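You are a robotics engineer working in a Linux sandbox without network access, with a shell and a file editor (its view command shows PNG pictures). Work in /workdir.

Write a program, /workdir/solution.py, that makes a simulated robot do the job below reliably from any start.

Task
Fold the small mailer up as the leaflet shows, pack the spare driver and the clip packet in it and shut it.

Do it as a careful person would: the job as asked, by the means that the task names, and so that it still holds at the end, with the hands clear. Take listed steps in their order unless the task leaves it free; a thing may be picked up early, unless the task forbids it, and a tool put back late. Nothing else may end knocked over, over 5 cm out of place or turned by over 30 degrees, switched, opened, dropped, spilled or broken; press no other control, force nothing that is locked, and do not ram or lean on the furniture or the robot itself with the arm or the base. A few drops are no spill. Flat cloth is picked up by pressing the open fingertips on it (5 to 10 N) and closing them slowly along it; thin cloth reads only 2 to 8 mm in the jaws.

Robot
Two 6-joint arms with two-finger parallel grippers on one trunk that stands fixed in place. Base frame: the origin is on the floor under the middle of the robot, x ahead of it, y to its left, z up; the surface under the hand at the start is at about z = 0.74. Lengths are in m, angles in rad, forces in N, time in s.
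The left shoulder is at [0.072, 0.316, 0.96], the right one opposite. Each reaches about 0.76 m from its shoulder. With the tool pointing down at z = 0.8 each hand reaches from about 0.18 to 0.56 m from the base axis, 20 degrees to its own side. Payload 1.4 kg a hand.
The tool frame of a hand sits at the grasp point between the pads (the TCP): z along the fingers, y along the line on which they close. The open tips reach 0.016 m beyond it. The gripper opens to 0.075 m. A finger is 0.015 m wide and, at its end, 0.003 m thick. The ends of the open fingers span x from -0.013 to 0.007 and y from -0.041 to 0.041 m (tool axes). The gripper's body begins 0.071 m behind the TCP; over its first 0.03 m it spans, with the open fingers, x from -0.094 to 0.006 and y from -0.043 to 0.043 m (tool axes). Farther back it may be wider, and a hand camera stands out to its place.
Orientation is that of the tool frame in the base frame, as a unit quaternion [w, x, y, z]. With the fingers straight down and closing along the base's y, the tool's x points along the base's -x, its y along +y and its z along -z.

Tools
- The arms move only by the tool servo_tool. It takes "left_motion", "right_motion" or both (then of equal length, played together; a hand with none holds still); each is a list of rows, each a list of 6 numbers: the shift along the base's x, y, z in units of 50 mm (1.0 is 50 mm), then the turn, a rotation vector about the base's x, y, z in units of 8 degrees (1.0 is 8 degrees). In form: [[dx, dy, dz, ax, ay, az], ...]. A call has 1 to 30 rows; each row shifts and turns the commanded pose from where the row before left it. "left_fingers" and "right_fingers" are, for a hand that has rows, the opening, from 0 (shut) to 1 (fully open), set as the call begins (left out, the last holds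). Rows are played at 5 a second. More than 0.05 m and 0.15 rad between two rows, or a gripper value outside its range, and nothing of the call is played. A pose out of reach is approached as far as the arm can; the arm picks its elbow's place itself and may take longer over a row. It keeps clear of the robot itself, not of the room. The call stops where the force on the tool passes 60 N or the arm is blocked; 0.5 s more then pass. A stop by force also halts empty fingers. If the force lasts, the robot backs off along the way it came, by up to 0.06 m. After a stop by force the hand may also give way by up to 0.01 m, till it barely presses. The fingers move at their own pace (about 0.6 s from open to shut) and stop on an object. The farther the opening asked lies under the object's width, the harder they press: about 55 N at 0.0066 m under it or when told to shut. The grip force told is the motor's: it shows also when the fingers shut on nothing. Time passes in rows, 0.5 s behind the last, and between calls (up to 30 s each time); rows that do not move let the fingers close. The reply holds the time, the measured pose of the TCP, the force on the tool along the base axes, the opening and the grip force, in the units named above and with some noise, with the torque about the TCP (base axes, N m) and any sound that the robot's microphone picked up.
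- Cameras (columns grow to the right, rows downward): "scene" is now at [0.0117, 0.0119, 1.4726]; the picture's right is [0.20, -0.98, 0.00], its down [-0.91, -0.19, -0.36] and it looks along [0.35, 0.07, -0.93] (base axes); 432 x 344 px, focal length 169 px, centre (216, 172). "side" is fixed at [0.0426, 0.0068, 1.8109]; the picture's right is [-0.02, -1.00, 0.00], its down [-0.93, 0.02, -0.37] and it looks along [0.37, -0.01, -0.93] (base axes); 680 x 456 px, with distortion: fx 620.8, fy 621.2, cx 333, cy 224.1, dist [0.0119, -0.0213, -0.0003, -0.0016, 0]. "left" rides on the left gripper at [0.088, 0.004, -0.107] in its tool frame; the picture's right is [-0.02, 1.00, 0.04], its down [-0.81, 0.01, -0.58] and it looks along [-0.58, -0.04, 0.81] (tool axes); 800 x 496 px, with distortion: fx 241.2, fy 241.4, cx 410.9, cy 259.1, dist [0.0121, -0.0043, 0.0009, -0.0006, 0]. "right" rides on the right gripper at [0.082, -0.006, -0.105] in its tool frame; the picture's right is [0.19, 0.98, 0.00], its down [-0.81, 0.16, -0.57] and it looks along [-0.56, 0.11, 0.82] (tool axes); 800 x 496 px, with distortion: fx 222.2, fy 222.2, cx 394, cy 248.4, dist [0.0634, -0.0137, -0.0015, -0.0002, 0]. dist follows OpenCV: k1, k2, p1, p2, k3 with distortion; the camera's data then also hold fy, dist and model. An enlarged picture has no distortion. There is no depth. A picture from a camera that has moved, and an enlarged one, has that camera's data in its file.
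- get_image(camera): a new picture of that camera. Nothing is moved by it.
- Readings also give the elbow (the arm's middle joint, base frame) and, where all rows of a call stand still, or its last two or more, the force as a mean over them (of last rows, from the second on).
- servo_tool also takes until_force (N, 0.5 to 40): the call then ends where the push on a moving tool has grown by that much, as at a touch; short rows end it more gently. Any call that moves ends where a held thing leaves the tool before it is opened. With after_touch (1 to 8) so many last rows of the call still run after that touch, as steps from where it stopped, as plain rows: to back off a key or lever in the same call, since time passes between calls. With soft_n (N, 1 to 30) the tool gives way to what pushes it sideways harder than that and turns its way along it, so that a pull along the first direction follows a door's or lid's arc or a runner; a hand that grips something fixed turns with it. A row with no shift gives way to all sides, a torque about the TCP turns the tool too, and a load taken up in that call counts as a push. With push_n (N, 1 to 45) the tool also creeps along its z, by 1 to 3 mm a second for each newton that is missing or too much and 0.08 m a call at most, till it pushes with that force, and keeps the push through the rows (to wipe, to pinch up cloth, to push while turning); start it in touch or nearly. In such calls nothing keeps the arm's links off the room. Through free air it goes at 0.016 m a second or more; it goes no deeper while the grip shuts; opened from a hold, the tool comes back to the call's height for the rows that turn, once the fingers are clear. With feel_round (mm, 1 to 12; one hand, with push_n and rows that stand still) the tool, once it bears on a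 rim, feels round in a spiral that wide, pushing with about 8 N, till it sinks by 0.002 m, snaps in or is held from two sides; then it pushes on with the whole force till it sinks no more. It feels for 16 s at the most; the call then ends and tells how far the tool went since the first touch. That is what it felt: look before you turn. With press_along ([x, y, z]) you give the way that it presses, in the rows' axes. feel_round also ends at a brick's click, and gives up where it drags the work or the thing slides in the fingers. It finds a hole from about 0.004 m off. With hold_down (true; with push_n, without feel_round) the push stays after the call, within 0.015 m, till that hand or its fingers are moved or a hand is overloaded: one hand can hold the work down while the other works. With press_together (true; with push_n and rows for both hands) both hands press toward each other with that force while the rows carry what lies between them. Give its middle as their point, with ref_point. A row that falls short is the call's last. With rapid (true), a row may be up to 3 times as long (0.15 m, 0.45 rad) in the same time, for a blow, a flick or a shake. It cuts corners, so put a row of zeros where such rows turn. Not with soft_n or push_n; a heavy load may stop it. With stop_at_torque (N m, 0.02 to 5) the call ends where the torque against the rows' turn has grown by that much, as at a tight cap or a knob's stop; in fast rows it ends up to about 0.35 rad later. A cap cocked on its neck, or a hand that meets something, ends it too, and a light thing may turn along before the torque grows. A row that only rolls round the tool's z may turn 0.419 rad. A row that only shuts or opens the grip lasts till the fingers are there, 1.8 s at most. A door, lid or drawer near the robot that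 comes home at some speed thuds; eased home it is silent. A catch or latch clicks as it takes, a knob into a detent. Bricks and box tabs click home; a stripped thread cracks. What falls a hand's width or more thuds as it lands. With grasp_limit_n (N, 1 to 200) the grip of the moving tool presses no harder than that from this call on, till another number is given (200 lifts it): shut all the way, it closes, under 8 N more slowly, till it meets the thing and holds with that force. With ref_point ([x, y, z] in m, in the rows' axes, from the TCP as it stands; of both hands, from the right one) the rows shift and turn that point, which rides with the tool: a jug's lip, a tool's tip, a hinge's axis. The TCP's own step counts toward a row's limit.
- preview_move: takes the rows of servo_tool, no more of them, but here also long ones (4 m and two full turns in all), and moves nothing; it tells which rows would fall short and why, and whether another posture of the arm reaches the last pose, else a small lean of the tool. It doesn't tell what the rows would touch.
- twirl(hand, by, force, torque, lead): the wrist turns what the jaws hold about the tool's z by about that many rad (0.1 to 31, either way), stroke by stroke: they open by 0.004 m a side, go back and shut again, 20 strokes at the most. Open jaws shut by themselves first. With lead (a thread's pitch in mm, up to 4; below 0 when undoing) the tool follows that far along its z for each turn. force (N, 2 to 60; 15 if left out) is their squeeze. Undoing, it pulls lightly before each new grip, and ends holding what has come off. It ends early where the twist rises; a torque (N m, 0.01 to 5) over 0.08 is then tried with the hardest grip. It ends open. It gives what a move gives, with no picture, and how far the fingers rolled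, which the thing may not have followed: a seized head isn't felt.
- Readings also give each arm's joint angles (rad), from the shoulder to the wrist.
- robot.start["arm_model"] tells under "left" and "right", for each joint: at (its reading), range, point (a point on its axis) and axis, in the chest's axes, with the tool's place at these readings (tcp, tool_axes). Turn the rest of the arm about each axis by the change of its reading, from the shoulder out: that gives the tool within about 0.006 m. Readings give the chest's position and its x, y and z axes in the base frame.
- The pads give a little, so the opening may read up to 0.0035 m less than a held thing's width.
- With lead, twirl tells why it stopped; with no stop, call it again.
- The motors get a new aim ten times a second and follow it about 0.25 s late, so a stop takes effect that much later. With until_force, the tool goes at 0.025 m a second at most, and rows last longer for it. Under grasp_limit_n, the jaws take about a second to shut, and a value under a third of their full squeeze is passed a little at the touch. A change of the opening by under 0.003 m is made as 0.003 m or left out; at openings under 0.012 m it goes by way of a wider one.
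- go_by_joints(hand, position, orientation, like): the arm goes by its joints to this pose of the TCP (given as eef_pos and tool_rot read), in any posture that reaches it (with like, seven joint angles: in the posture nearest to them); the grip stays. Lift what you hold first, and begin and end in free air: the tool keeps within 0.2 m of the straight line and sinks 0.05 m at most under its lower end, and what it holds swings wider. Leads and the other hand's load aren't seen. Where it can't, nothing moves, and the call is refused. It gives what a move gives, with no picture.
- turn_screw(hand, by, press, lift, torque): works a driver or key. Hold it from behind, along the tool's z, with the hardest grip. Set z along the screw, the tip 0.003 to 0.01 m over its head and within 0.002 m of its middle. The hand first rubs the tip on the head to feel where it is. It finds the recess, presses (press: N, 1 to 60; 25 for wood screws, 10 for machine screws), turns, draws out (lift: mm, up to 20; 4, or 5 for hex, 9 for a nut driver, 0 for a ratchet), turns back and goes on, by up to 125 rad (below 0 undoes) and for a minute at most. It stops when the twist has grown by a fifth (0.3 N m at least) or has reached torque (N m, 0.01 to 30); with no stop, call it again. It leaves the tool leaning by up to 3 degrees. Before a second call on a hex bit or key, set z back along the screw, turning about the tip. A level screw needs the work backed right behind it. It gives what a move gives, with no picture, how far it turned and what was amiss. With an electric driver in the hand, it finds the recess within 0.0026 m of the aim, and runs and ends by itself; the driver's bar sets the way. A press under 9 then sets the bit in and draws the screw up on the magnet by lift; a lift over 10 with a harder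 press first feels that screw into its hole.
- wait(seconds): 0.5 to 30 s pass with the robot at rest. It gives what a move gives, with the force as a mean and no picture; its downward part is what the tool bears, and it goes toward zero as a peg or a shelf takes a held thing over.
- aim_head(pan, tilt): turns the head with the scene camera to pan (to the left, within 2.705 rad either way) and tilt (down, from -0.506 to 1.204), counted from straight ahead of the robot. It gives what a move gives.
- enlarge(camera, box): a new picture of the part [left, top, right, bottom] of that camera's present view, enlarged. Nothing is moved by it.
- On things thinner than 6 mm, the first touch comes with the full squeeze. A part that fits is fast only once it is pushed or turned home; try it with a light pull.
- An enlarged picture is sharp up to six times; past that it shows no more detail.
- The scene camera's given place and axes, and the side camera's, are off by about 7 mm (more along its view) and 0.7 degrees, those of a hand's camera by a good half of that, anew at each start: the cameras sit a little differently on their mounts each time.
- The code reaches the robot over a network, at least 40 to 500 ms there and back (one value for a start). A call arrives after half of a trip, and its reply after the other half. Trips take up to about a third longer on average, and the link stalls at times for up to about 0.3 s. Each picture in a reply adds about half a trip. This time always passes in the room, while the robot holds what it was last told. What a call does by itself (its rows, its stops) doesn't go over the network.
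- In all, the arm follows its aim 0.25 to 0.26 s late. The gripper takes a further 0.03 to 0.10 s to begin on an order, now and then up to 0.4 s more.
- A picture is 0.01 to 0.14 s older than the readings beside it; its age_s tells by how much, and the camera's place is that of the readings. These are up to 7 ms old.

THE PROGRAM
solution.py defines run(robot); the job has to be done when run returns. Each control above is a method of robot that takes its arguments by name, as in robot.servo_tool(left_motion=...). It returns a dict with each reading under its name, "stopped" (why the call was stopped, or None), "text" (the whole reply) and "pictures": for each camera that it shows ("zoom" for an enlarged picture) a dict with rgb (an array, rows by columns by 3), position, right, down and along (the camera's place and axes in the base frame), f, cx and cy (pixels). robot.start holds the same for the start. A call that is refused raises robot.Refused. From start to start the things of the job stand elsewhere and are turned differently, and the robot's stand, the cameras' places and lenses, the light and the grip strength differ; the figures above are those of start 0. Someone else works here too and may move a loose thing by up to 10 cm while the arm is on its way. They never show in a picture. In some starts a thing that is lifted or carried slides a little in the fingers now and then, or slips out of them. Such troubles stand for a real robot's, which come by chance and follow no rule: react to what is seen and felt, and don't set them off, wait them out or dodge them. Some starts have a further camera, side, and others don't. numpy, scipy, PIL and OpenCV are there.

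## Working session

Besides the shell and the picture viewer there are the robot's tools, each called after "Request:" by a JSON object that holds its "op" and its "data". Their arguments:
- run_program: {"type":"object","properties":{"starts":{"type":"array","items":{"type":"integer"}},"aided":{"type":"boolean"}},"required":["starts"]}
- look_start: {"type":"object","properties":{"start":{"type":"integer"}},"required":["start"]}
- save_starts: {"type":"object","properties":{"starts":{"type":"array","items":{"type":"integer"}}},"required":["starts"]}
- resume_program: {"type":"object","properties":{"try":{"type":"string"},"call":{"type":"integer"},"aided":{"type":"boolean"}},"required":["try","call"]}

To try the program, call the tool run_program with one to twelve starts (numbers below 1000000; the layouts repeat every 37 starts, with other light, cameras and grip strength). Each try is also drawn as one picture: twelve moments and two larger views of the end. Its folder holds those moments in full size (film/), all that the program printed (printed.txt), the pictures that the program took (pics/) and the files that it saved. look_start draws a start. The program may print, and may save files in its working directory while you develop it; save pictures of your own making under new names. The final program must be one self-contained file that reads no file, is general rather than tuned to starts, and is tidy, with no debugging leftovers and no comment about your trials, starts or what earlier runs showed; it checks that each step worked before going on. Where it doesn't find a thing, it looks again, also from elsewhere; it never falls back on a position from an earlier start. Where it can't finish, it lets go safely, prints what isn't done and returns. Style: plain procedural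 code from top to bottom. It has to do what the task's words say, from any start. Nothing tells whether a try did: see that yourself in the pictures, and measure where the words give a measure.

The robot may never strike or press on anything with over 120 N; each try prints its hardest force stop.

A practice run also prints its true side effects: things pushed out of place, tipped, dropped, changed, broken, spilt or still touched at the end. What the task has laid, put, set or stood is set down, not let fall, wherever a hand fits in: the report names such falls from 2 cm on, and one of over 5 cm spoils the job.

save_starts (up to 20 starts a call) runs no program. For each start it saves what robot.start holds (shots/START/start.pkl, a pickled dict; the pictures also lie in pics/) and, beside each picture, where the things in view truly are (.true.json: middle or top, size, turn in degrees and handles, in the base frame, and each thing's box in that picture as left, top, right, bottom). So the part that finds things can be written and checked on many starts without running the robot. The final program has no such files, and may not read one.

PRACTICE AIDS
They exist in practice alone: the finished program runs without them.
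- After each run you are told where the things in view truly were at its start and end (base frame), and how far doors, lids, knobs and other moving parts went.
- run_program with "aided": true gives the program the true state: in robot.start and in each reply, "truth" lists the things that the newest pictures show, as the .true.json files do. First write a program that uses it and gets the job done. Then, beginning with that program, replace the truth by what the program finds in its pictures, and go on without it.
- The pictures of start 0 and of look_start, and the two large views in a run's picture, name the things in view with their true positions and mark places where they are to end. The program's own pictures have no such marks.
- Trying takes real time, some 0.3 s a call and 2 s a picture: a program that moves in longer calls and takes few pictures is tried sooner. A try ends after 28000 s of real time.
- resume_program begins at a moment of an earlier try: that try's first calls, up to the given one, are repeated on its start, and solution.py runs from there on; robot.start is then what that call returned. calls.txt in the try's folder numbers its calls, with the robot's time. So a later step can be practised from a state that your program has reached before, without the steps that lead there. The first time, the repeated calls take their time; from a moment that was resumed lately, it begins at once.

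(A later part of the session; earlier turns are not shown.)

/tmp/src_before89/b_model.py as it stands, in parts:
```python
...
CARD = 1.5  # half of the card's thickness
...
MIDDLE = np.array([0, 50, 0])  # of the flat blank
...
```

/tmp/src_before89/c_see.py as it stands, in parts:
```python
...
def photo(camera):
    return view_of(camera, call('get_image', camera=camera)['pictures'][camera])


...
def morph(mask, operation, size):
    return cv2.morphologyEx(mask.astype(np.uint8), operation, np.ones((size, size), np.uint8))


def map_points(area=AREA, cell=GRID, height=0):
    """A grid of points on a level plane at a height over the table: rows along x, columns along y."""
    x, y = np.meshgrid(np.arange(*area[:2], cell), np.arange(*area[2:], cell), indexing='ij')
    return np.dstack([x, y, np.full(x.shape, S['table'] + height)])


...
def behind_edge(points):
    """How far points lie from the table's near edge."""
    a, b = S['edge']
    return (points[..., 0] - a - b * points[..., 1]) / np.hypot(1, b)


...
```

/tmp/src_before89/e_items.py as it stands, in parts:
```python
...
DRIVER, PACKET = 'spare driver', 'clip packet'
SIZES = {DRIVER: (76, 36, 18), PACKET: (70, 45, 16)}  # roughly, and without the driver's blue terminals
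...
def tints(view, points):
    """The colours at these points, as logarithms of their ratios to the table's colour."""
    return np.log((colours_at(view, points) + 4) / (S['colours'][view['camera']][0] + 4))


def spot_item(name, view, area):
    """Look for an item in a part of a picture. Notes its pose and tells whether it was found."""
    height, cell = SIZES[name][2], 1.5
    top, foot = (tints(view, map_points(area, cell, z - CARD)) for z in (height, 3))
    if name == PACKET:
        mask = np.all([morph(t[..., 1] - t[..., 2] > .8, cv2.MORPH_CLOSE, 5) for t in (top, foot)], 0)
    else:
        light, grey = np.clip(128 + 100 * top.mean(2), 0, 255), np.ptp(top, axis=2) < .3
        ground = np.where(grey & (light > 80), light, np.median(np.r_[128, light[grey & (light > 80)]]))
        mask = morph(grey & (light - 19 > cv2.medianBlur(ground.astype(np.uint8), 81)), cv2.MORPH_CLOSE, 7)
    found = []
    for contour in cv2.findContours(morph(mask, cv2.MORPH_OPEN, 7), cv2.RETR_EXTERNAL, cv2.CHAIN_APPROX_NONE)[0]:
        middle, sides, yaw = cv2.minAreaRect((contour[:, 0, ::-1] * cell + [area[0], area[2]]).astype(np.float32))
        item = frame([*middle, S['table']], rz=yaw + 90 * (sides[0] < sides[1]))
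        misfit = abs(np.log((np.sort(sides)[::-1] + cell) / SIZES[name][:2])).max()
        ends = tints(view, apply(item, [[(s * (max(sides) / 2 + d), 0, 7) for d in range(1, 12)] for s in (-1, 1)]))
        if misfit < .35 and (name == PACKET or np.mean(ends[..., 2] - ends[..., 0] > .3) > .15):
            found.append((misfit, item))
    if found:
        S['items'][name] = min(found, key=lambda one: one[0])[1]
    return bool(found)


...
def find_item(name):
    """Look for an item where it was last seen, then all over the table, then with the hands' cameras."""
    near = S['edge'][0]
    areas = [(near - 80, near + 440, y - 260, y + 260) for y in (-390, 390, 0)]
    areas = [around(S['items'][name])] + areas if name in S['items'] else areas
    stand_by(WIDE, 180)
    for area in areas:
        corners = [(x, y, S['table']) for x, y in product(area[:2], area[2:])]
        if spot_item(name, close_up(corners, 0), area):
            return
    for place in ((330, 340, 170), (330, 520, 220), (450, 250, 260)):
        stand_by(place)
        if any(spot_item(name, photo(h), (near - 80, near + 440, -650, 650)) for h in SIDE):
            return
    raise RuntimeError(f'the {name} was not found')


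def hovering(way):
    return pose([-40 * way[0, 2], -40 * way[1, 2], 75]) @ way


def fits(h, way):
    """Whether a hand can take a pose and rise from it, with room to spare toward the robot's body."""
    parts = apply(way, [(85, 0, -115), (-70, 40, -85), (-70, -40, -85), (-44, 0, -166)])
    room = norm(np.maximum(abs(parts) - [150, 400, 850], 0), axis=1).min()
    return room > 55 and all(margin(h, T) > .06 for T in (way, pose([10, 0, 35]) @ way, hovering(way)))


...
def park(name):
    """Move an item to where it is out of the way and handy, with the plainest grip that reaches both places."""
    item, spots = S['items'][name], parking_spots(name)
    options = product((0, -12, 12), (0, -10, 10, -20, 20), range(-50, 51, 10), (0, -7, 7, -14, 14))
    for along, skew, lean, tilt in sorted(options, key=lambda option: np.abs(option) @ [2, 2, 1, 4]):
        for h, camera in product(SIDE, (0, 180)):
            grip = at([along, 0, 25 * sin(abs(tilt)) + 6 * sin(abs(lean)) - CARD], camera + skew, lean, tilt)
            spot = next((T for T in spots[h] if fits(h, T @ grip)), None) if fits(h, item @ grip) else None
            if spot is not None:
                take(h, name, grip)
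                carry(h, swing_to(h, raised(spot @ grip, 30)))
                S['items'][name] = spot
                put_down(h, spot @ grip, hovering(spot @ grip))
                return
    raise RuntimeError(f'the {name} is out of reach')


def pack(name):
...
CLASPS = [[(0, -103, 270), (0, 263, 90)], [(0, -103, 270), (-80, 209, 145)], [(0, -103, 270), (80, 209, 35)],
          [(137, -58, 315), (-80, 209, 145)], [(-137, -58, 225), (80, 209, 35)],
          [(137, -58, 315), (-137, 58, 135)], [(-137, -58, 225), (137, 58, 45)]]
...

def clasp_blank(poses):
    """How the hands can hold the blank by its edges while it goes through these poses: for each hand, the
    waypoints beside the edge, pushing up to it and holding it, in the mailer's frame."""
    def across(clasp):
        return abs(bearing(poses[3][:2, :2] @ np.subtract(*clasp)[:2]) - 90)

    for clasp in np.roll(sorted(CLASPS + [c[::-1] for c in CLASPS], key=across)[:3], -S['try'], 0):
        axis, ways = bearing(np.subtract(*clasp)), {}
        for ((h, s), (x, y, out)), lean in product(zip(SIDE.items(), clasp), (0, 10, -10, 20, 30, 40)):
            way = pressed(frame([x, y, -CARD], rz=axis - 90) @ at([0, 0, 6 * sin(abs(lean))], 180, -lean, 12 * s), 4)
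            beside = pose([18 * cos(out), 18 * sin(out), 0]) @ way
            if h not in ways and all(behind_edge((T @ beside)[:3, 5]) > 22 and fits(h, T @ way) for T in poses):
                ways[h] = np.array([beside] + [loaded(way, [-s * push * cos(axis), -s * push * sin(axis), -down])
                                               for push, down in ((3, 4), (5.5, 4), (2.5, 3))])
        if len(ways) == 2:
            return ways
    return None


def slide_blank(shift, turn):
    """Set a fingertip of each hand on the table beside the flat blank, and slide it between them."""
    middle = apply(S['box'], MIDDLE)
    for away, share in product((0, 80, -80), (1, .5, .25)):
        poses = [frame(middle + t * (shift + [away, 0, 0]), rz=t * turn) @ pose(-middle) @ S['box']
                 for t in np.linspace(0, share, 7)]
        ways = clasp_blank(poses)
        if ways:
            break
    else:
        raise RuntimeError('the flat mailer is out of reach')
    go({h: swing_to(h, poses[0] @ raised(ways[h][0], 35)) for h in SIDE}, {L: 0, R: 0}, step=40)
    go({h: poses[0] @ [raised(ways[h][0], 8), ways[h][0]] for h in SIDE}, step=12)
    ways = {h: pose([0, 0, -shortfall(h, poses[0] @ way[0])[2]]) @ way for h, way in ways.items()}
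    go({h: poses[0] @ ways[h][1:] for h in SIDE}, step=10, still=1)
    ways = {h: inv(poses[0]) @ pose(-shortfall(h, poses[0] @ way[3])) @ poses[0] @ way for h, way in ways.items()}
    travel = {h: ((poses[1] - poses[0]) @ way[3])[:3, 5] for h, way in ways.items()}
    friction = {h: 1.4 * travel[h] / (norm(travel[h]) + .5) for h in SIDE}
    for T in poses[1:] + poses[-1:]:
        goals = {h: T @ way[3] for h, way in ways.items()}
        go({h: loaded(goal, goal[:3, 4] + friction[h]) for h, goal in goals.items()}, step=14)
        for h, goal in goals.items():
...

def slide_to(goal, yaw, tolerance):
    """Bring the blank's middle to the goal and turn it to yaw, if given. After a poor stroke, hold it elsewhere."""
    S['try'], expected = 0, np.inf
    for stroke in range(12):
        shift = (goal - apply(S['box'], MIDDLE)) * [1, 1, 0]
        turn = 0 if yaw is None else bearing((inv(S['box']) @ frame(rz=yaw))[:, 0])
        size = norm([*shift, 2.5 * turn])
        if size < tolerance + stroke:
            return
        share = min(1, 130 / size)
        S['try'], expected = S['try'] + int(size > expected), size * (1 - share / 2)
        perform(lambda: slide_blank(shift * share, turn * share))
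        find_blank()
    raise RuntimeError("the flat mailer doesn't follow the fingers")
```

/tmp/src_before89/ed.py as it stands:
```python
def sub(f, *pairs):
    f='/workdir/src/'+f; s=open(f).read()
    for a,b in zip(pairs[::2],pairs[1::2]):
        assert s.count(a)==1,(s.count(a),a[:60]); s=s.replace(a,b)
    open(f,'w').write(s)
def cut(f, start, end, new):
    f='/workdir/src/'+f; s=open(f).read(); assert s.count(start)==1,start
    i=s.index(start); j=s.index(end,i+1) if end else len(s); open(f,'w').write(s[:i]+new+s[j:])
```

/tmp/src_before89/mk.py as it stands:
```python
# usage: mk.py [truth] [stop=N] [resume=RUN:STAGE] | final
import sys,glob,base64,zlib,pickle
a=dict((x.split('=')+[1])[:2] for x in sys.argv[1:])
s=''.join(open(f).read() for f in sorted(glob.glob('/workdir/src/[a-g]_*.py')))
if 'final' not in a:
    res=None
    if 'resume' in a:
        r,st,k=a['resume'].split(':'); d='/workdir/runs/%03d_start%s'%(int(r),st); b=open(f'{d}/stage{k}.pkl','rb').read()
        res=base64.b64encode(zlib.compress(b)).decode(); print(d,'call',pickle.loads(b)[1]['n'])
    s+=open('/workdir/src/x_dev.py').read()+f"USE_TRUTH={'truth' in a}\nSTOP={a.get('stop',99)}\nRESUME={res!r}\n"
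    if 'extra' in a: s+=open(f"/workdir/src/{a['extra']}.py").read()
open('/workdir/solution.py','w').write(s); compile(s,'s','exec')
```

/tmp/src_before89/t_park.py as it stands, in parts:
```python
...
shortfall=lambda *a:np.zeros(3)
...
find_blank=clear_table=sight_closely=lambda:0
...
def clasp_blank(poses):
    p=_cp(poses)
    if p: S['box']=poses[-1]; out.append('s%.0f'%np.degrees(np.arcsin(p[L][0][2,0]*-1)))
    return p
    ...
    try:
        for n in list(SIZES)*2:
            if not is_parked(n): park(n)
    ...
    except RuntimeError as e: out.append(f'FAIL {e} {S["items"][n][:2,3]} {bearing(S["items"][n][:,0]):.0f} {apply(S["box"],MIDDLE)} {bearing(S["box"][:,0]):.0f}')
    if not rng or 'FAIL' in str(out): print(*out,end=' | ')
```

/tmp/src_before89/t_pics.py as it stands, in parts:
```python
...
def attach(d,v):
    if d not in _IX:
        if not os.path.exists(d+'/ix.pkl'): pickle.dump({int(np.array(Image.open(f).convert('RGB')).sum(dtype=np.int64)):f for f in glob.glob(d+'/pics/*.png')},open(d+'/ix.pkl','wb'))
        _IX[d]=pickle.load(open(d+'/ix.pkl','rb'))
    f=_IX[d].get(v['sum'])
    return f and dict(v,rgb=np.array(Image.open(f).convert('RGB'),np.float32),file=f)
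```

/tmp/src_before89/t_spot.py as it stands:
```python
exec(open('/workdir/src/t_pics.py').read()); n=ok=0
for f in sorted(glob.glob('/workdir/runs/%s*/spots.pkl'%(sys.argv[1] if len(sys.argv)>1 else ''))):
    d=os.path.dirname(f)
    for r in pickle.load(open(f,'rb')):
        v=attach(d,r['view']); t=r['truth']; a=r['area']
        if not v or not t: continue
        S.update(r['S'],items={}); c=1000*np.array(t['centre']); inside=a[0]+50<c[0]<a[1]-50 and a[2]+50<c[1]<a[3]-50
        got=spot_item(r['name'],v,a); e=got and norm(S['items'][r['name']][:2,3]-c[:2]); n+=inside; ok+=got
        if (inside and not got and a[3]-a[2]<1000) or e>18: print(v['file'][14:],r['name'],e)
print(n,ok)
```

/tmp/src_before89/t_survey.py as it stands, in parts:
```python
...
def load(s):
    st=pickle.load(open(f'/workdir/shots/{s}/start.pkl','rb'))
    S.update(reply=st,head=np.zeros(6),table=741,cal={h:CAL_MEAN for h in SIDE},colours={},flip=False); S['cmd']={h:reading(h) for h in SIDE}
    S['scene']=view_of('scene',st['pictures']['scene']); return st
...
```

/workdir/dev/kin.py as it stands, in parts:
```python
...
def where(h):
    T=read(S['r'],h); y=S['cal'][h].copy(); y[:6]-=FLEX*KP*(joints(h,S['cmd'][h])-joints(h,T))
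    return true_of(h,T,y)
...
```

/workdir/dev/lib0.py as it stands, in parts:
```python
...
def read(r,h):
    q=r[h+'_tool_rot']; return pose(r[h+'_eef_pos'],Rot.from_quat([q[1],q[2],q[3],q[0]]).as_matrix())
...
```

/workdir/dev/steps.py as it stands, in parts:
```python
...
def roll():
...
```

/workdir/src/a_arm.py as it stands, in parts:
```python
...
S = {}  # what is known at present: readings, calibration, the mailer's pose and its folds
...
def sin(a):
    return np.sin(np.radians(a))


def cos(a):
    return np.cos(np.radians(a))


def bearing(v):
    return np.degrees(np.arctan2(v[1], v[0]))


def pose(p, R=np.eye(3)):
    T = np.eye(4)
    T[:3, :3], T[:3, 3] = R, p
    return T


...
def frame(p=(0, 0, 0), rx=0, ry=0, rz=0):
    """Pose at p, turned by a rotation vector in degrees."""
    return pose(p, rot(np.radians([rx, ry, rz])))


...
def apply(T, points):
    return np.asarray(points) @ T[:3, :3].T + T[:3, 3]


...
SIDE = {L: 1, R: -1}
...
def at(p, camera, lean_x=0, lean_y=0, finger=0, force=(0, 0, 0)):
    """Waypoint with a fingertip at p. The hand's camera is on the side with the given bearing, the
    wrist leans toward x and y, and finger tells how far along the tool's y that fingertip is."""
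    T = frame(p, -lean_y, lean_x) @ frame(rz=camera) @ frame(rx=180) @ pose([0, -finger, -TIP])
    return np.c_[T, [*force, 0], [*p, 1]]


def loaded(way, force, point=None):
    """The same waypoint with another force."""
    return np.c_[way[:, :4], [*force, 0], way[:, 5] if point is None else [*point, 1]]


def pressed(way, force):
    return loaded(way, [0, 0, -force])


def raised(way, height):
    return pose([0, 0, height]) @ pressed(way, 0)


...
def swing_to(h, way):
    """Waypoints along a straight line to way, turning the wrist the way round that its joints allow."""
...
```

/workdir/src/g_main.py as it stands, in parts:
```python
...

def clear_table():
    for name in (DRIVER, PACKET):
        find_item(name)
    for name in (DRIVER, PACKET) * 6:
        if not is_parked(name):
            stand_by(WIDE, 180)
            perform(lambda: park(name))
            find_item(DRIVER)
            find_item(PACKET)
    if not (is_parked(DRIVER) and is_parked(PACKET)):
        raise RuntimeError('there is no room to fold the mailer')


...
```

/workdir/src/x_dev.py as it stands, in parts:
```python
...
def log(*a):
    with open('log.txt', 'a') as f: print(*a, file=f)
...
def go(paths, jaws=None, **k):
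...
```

```bash
cd /workdir && cat src/ed.py && cat > /tmp/e.py <<'E'
exec(open('/workdir/src/ed.py').read())
sub('e_items.py',
'''def spot_item(name, view, area):
    """Look for an item in a part of a picture. Notes its pose and tells whether it was found."""
    height, cell = SIZES[name][2], 1.5
    top, foot = (tints(view, map_points(area, cell, z - CARD)) for z in (height, 3))
    if name == PACKET:
        mask = np.all([morph(t[..., 1] - t[..., 2] > .8, cv2.MORPH_CLOSE, 5) for t in (top, foot)], 0)
    else:
        light, grey = np.clip(128 + 100 * top.mean(2), 0, 255), np.ptp(top, axis=2) < .3
        ground = np.where(grey & (light > 80), light, np.median(np.r_[128, light[grey & (light > 80)]]))
        mask = morph(grey & (light - 19 > cv2.medianBlur(ground.astype(np.uint8), 81)), cv2.MORPH_CLOSE, 7)
    found = []
    for contour in cv2.findContours(morph(mask, cv2.MORPH_OPEN, 7), cv2.RETR_EXTERNAL, cv2.CHAIN_APPROX_NONE)[0]:
        middle, sides, yaw = cv2.minAreaRect((contour[:, 0, ::-1] * cell + [area[0], area[2]]).astype(np.float32))
        item = frame([*middle, S['table']], rz=yaw + 90 * (sides[0] < sides[1]))
        misfit = abs(np.log((np.sort(sides)[::-1] + cell) / SIZES[name][:2])).max()
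        ends = tints(view, apply(item, [[(s * (max(sides) / 2 + d), 0, 7) for d in range(1, 12)] for s in (-1, 1)]))
        if misfit < .35 and (name == PACKET or np.mean(ends[..., 2] - ends[..., 0] > .3) > .15):
            found.append((misfit, item))
    if found:
        S['items'][name] = min(found, key=lambda one: one[0])[1]
    return bool(found)
''',
'''def item_masks(name, top, foot):
    """Maps of what has an item's colour: the packet's yellow, or the driver's white in ever deeper shade."""
    if name == PACKET:
        return [np.all([morph(t[..., 1] - t[..., 2] > least, cv2.MORPH_CLOSE, 5) for t in (top, foot)], 0)
                for least in (.8, 1, 1.2, .6)]
    light, grey = np.clip(128 + 100 * top.mean(2), 0, 255), np.ptp(top, axis=2) < .3
    ground = np.where(grey & (light > 80), light, np.median(np.r_[128, light[grey & (light > 80)]]))
    lighter = light - cv2.medianBlur(ground.astype(np.uint8), 81)
    return [morph(grey & (lighter > least), cv2.MORPH_CLOSE, 7) for least in (19, 10, -10, -40)]


def spot_item(name, view, area):
    """Look for an item in a part of a picture. Notes its pose and tells whether it was found."""
    cell, found = 1.5, []
    masks = item_masks(name, *(tints(view, map_points(area, cell, z - CARD)) for z in (SIZES[name][2], 3)))
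    for rank, mask in enumerate(masks):
        for contour in cv2.findContours(morph(mask, cv2.MORPH_OPEN, 7), cv2.RETR_LIST, cv2.CHAIN_APPROX_NONE)[0]:
            middle, sides, yaw = cv2.minAreaRect((contour[:, 0, ::-1] * cell + [area[0], area[2]]).astype(np.float32))
            item = frame([*middle, S['table']], rz=yaw + 90 * (sides[0] < sides[1]))
            misfit = abs(np.log((np.sort(sides)[::-1] + cell) / SIZES[name][:2])).max()
            ends = tints(view, apply(item, [[(s * (max(sides) / 2 + d), 0, 7) for d in range(1, 12)] for s in (-1, 1)]))
            if misfit < .35 and (name == PACKET or np.mean(ends[..., 2] - ends[..., 0] > .3) > .15):
                found.append((misfit + .04 * rank, item))
    if found:
        S['items'][name] = min(found, key=lambda one: one[0])[1]
    return bool(found)
''',
'''    """Whether a hand can take a pose and rise from it, with room to spare toward the robot's body."""
    parts = apply(way, [(85, 0, -115), (-70, 40, -85), (-70, -40, -85), (-44, 0, -166)])
    room = norm(np.maximum(abs(parts) - [150, 400, 850], 0), axis=1).min()
''',
'''    """Whether a hand can take a pose and rise from it, with room to spare toward the robot's body and the table."""
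    parts = apply(way, [(85, 0, -115), (-70, 40, -85), (-70, -40, -85), (-44, 0, -166)])
    room = min(norm(np.maximum(abs(parts) - [150, 400, 850], 0), axis=1).min(), parts[0, 2] - S['table'] + 15)
''',
'''    options = product((0, -12, 12), (0, -10, 10, -20, 20), range(-50, 51, 10), (0, -7, 7, -14, 14))
    for along, skew, lean, tilt in sorted(options, key=lambda option: np.abs(option) @ [2, 2, 1, 4]):
        for h, camera in product(SIDE, (0, 180)):
            grip = at([along, 0, 25 * sin(abs(tilt)) + 6 * sin(abs(lean)) - CARD], camera + skew, lean, tilt)
''',
'''    options = product((0, -12, 12), (0, -10, 10, -20, 20), range(-40, 41, 10))
    for along, skew, lean in sorted(options, key=lambda option: np.abs(option) @ [2, 2, 1]):
        for h, camera in product(SIDE, (0, 180)):
            grip = at([along, 0, 6 * sin(abs(lean)) - CARD], camera + skew, lean)
''',
'''                return
    raise RuntimeError(f'the {name} is out of reach')
''',
'''                return
    draw_nearer(name)


def draw_nearer(name):
    """Hook a fingertip behind an item that lies too far off for a grip, and pull it toward the shoulder."""
    item = S['items'][name]
    h = L if item[1, 3] > 0 else R
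    outward = frame(item[:3, 3], rz=bearing(item[:2, 3] - [60, 300 * SIDE[h]]))
    depth = abs(inv(item) @ outward)[:2, 0] @ [46, 23]
    for lean in range(10, 61, 5):
        behind, pulled, free = (outward @ at([depth + 24 * sin(lean) + x, 0, 3], 90 * SIDE[h], -lean) for x in (14, -70, -60))
        if fits(h, behind) and behind_edge(apply(outward, [-70, 0, 0])) > 50:
            go({h: swing_to(h, hovering(behind))}, {h: 0}, step=40)
            go({h: [raised(behind, 30), behind, pulled, raised(free, 10), raised(free, 75)]}, step=10)
            return
    raise RuntimeError(f'the {name} is out of reach')
''')
cut('e_items.py','def clasp_blank','def slide_to','''def clasp_blank(poses):
    """How the hands can hold the blank by its edges while it goes through these poses: each hand's waypoints and
    its way out from the edge, in the mailer's frame. A finger that leans more than it must jams on the table."""
    def across(clasp):
        return abs(bearing(poses[3][:2, :2] @ np.subtract(*clasp)[:2]) - 90)

    for clasp in np.roll(sorted(CLASPS + [c[::-1] for c in CLASPS], key=across)[:3], -S['try'], 0):
        ways, aside = {}, {}
        for (h, s), (x, y, out) in zip(SIDE.items(), clasp):
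            edge = frame([x, y, -CARD], rz=bearing(np.subtract(*clasp)) - 90)
            leaning = [edge @ at([0, 0, 6 * sin(abs(lean))], 180, -lean, 12 * s, force=(0, -2.5 * s, -3))
                       for lean in sorted(range(-10, 41, 5), key=abs)]
            aside[h] = pose([18 * cos(out), 18 * sin(out), 0])
            fitting = [[way for way in leaning if fits(h, T @ way)] for T in poses]
            if all(fitting) and all(behind_edge(apply(T @ aside[h], [x, y, 0])) > 22 for T in poses):
                ways[h] = np.array([choice[0] for choice in fitting])
        if len(ways) == 2:
            return ways, aside
    return None, None


def slide_blank(shift, turn):
    """Set a fingertip of each hand on the table beside the flat blank, and slide it between them."""
    def beside(h, k):
        return poses[k] @ aside[h] @ pressed(ways[h][k], 4)

    def holding(h, k, push=1, down=1):
        return poses[k] @ loaded(ways[h][k], ways[h][k][:3, 4] * [push, push, down])

    middle = apply(S['box'], MIDDLE)
    for away, share in product((0, 80, -80), (1, .5, .25)):
        poses = [frame(middle + t * (shift + [away, 0, 0]), rz=t * turn) @ pose(-middle) @ S['box']
                 for t in np.linspace(0, share, 7)]
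        ways, aside = clasp_blank(poses)
        if ways:
            break
    else:
        raise RuntimeError('the flat mailer is out of reach')
    go({h: swing_to(h, raised(beside(h, 0), 35)) for h in SIDE}, {L: 0, R: 0}, step=40)
    go({h: [raised(beside(h, 0), 8), beside(h, 0)] for h in SIDE}, step=12)
    ways = {h: pose([0, 0, -shortfall(h, beside(h, 0))[2]]) @ ways[h] for h in SIDE}
    go({h: [holding(h, 0, 1.2, 1.3), holding(h, 0, 2.2, 1.3), holding(h, 0)] for h in SIDE}, step=10, still=1)
    ways = {h: pose(-shortfall(h, holding(h, 0)) @ poses[0][:3, :3]) @ ways[h] for h in SIDE}
    travel = {h: (holding(h, 1) - holding(h, 0))[:3, 5] * [1, 1, 0] for h in SIDE}
    friction = {h: 1.4 * travel[h] / (norm(travel[h]) + .5) for h in SIDE}
    for k in (1, 2, 3, 4, 5, 6, 6):
        go({h: loaded(holding(h, k), holding(h, k)[:3, 4] + friction[h]) for h in SIDE}, step=14)
        for h in SIDE:
            behind = shortfall(h, holding(h, k)) * [1, 1, 0]
            if norm(behind) > 40:
                raise InterruptedError('a finger is stuck')
            friction[h] += .08 * behind
            friction[h] *= min(1, 5 / (norm(friction[h]) + .01))
    go({h: [holding(h, 6, 0, .7), raised(beside(h, 6), 8), raised(beside(h, 6), 35)] for h in SIDE}, step=15)


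''')
sub('e_items.py','''    for stroke in range(12):
''','''    for stroke in range(16):
''')
sub('g_main.py','''    clear_table()
    yaw =''','''    clear_table()
    find_blank()
    yaw =''')
E
python3 /tmp/e.py && python3 - <<'E'
s=open('/workdir/src/t_park.py').read()
s=s.replace("if p: S['box']=poses[-1]; out.append('s%.0f'%np.degrees(np.arcsin(p[L][0][2,0]*-1)))","if p[0]: S['box']=poses[-1]; out.append('s%.0f'%max(np.degrees(np.arcsin(w[:,2,0]*-1)).max() for w in p[0].values()))")
s=s.replace("rng=np","""_dn=draw_nearer
def draw_nearer(n):
    _dn(n); it=S['items'][n]; d=it[:3,3]-[60,300*np.sign(it[1,3]),it[2,3]]; S['items'][n]=pose(-70*d/norm(d))@it; out.append('HOOK')
rng=np""").replace("list(SIZES)*2","list(SIZES)*4").replace("or 'FAIL' in str(out)","or 'FAIL' in str(out) or 'HOOK' in out")
open('/workdir/src/t_park.py','w').write(s)
E
python3 src/t_park.py; echo; (python3 src/t_park.py 1; echo; python3 src/t_park.py 2; echo) & python3 src/t_spot.py; wait
```

```text
def sub(f, *pairs):
    f='/workdir/src/'+f; s=open(f).read()
    for a,b in zip(pairs[::2],pairs[1::2]):
        assert s.count(a)==1,(s.count(a),a[:60]); s=s.replace(a,b)
    open(f,'w').write(s)
def cut(f, start, end, new):
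    f='/workdir/src/'+f; s=open(f).read(); assert s.count(start)==1,start
    i=s.index(start); j=s.index(end,i+1) if end else len(s); open(f,'w').write(s[:i]+new+s[j:])
0 r0 s0 s5 s0 | 1 l0 s0 s5 s0 | 2 l0 s25 s10 s0 s0 | 3 l0 s10 s20 s5 s0 | 4 l0 s0 s25 s0 | 5 l0 r0 s10 s0 | 6 l20 s0 s25 s0 | 7 l0 HOOK r0 s15 s40 s0 | 8 l0 s5 s5 s0 | 9 l0 s0 s0 s0 | 10 l0 s0 s0 | 11 l0 r10 s0 s0 | 12 l10 s10 s30 s0 | 13 l10 s0 s0 s0 | 14 l20 s5 s5 | 15 l0 s0 s0 | 16 r0 s0 s25 s10 | 17 r30 s0 s0 s0 | 18 l30 s5 s10 s30 s0 | 19 l0 s0 s0 | 20 r10 s0 s0 | 21 l0 s0 | 22 r30 s0 s0 s5 s0 | 23 l0 s0 s0 | 24 r0 l10 s0 s0 | 25 r20 s20 s10 | 26 r0 s0 s5 s0 | 27 l0 r0 s5 s5 s0 | 28 l0 r0 s5 s10 s0 | 29 r10 l0 s5 s5 s0 s0 | 30 l0 r0 s10 s0 | 31 s0 s10 s0 s0 | 32 l20 s0 s0 | 33 l0 s0 s20 s0 | 34 l0 r0 s10 s0 | 35 r20 l0 s35 s5 | 36 l0 r30 s35 s0 | 
073_start25/pics/544_right.png spare driver 934.4266290083989
074_start25/pics/556_right.png spare driver False
074_start25/pics/585_right.png spare driver False
074_start25/pics/599_right.png spare driver False
074_start25/pics/614_right.png spare driver 36.63036826824549
580 574

7 l0 HOOK | 
```

```bash
cd /workdir && cat src/t_survey.py src/t_pics.py; cat > /tmp/s.py <<'E'
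exec(open('/workdir/src/t_pics.py').read())
import collections
E=collections.defaultdict(list)
for f in sorted(glob.glob('/workdir/runs/0[789]*/spots.pkl')):
    d=os.path.dirname(f)
    for r in pickle.load(open(f,'rb')):
        v=attach(d,r['view']); t=r['truth']; a=r['area']
        if not v or not t: continue
        S.update(r['S'],items={}); c=1000*np.array(t['centre'])
        if v['camera']!='scene' or a[3]-a[2]>400:
            got=spot_item(r['name'],v,(150,800,-650,650))
            if got and norm(S['items'][r['name']][:2,3]-c[:2])>25: print(v['file'][14:],r['name'],S['items'][r['name']][:2,3],c)
        if spot_item(r['name'],v,a):
            E[r['name'],v['camera']=='scene'].append(abs((bearing(S['items'][r['name']][:,0])-t['yaw']+90)%180-90))
for k,v in E.items(): print(k,len(v),np.percentile(v,[50,90,99,100]))
E
python3 /tmp/s.py
```

```text
import pickle,json,glob,sys,time
for f in ('a_arm','b_model','c_see'): exec(open(f'/workdir/src/{f}.py').read())
np.set_printoptions(precision=1,suppress=True,linewidth=200)
def truth_of(s):
    T={}
    for f in glob.glob(f'/workdir/shots/{s}/pics/*.true.json'):
        for t in json.load(open(f))['things']: T[t['name']]=t
    return T
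def load(s):
    st=pickle.load(open(f'/workdir/shots/{s}/start.pkl','rb'))
    S.update(reply=st,head=np.zeros(6),table=741,cal={h:CAL_MEAN for h in SIDE},colours={},flip=False); S['cmd']={h:reading(h) for h in SIDE}
    S['scene']=view_of('scene',st['pictures']['scene']); return st
def close_up(p,b): return S['scene']
if __name__=='__main__':
  for s in range(37):
    st=load(s); T=truth_of(s)['small mailer']; t=time.time()
    sc,box=search_blank(S['scene'],range(0,360,4)); learn_colours(S['scene'],box)
    e=max(norm(chain(h,np.delete(st[h+'_joint angles'],2)-[0,0,0,0,np.pi/2,0])[0][:3,3]-reading(h)[:3,3]) for h in SIDE)
    print(s,'%.2f'%sc,box[:2,3]-1000*np.array(T['centre'][:2]),round((bearing(box[:,0])-T['yaw']+180)%360-180),'edge %.0f %.2f'%find_table_edge(),end=' | ' if s%2==0 else '\n')
  print(time.time()-t)
# helpers: attach pictures to recorded views
import glob,pickle,os,time,sys,json
from PIL import Image
for f in sorted(glob.glob('/workdir/src/[a-g]_*.py')): exec(open(f).read())
np.set_printoptions(precision=1,suppress=True,linewidth=200)
_IX={}
def attach(d,v):
    if d not in _IX:
        if not os.path.exists(d+'/ix.pkl'): pickle.dump({int(np.array(Image.open(f).convert('RGB')).sum(dtype=np.int64)):f for f in glob.glob(d+'/pics/*.png')},open(d+'/ix.pkl','wb'))
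        _IX[d]=pickle.load(open(d+'/ix.pkl','rb'))
    f=_IX[d].get(v['sum'])
    return f and dict(v,rgb=np.array(Image.open(f).convert('RGB'),np.float32),file=f)
073_start25/pics/541_right.png spare driver [278.2 481. ] [ 518. -364.  742.]
073_start25/pics/544_right.png spare driver [284.6 585.6] [ 518. -364.  742.]
073_start25/pics/547_right.png spare driver [762.  437.5] [ 518. -364.  742.]
074_start25/pics/599_right.png spare driver [ 501.2 -332.3] [ 518. -364.  742.]
074_start25/pics/614_right.png spare driver [ 501.  -331.5] [ 518. -364.  742.]
('spare driver', True) 199 [0.4 1.  2.  2. ]
('clip packet', True) 181 [0.3 1.  2.  2. ]
('spare driver', False) 77 [ 0.4  1.  15.5 60. ]
('clip packet', False) 66 [0.3 1.1 1.6 2. ]
```

```bash
cd /workdir && cat > /tmp/e.py <<'E'
exec(open('/workdir/src/ed.py').read())
sub('e_items.py',"""        if any(spot_item(name, photo(h), (near - 80, near + 440, -650, 650)) for h in SIDE):""",
"""        if any(spot_item(name, photo(h), (near - 80, near + 440, 300 * s - 350, 300 * s + 350)) for h, s in SIDE.items()):""")
E
python3 /tmp/e.py; cat > /tmp/s.py <<'E'
exec(open('/workdir/src/t_pics.py').read())
for f in sorted(glob.glob('/workdir/runs/0[789]*/spots.pkl')):
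    d=os.path.dirname(f)
    for r in pickle.load(open(f,'rb')):
        if r['view']['camera']=='scene': continue
        v=attach(d,r['view']); t=r['truth']; a=r['area']
        if not v or not t: continue
        S.update(r['S'],items={})
        if spot_item(r['name'],v,a):
            e=abs((bearing(S['items'][r['name']][:,0])-t['yaw']+90)%180-90)
            if e>3: print(v['file'][14:],e)
E
python3 /tmp/s.py; python3 src/mk.py stop=0
```

```text
073_start25/pics/544_right.png 60.0
```

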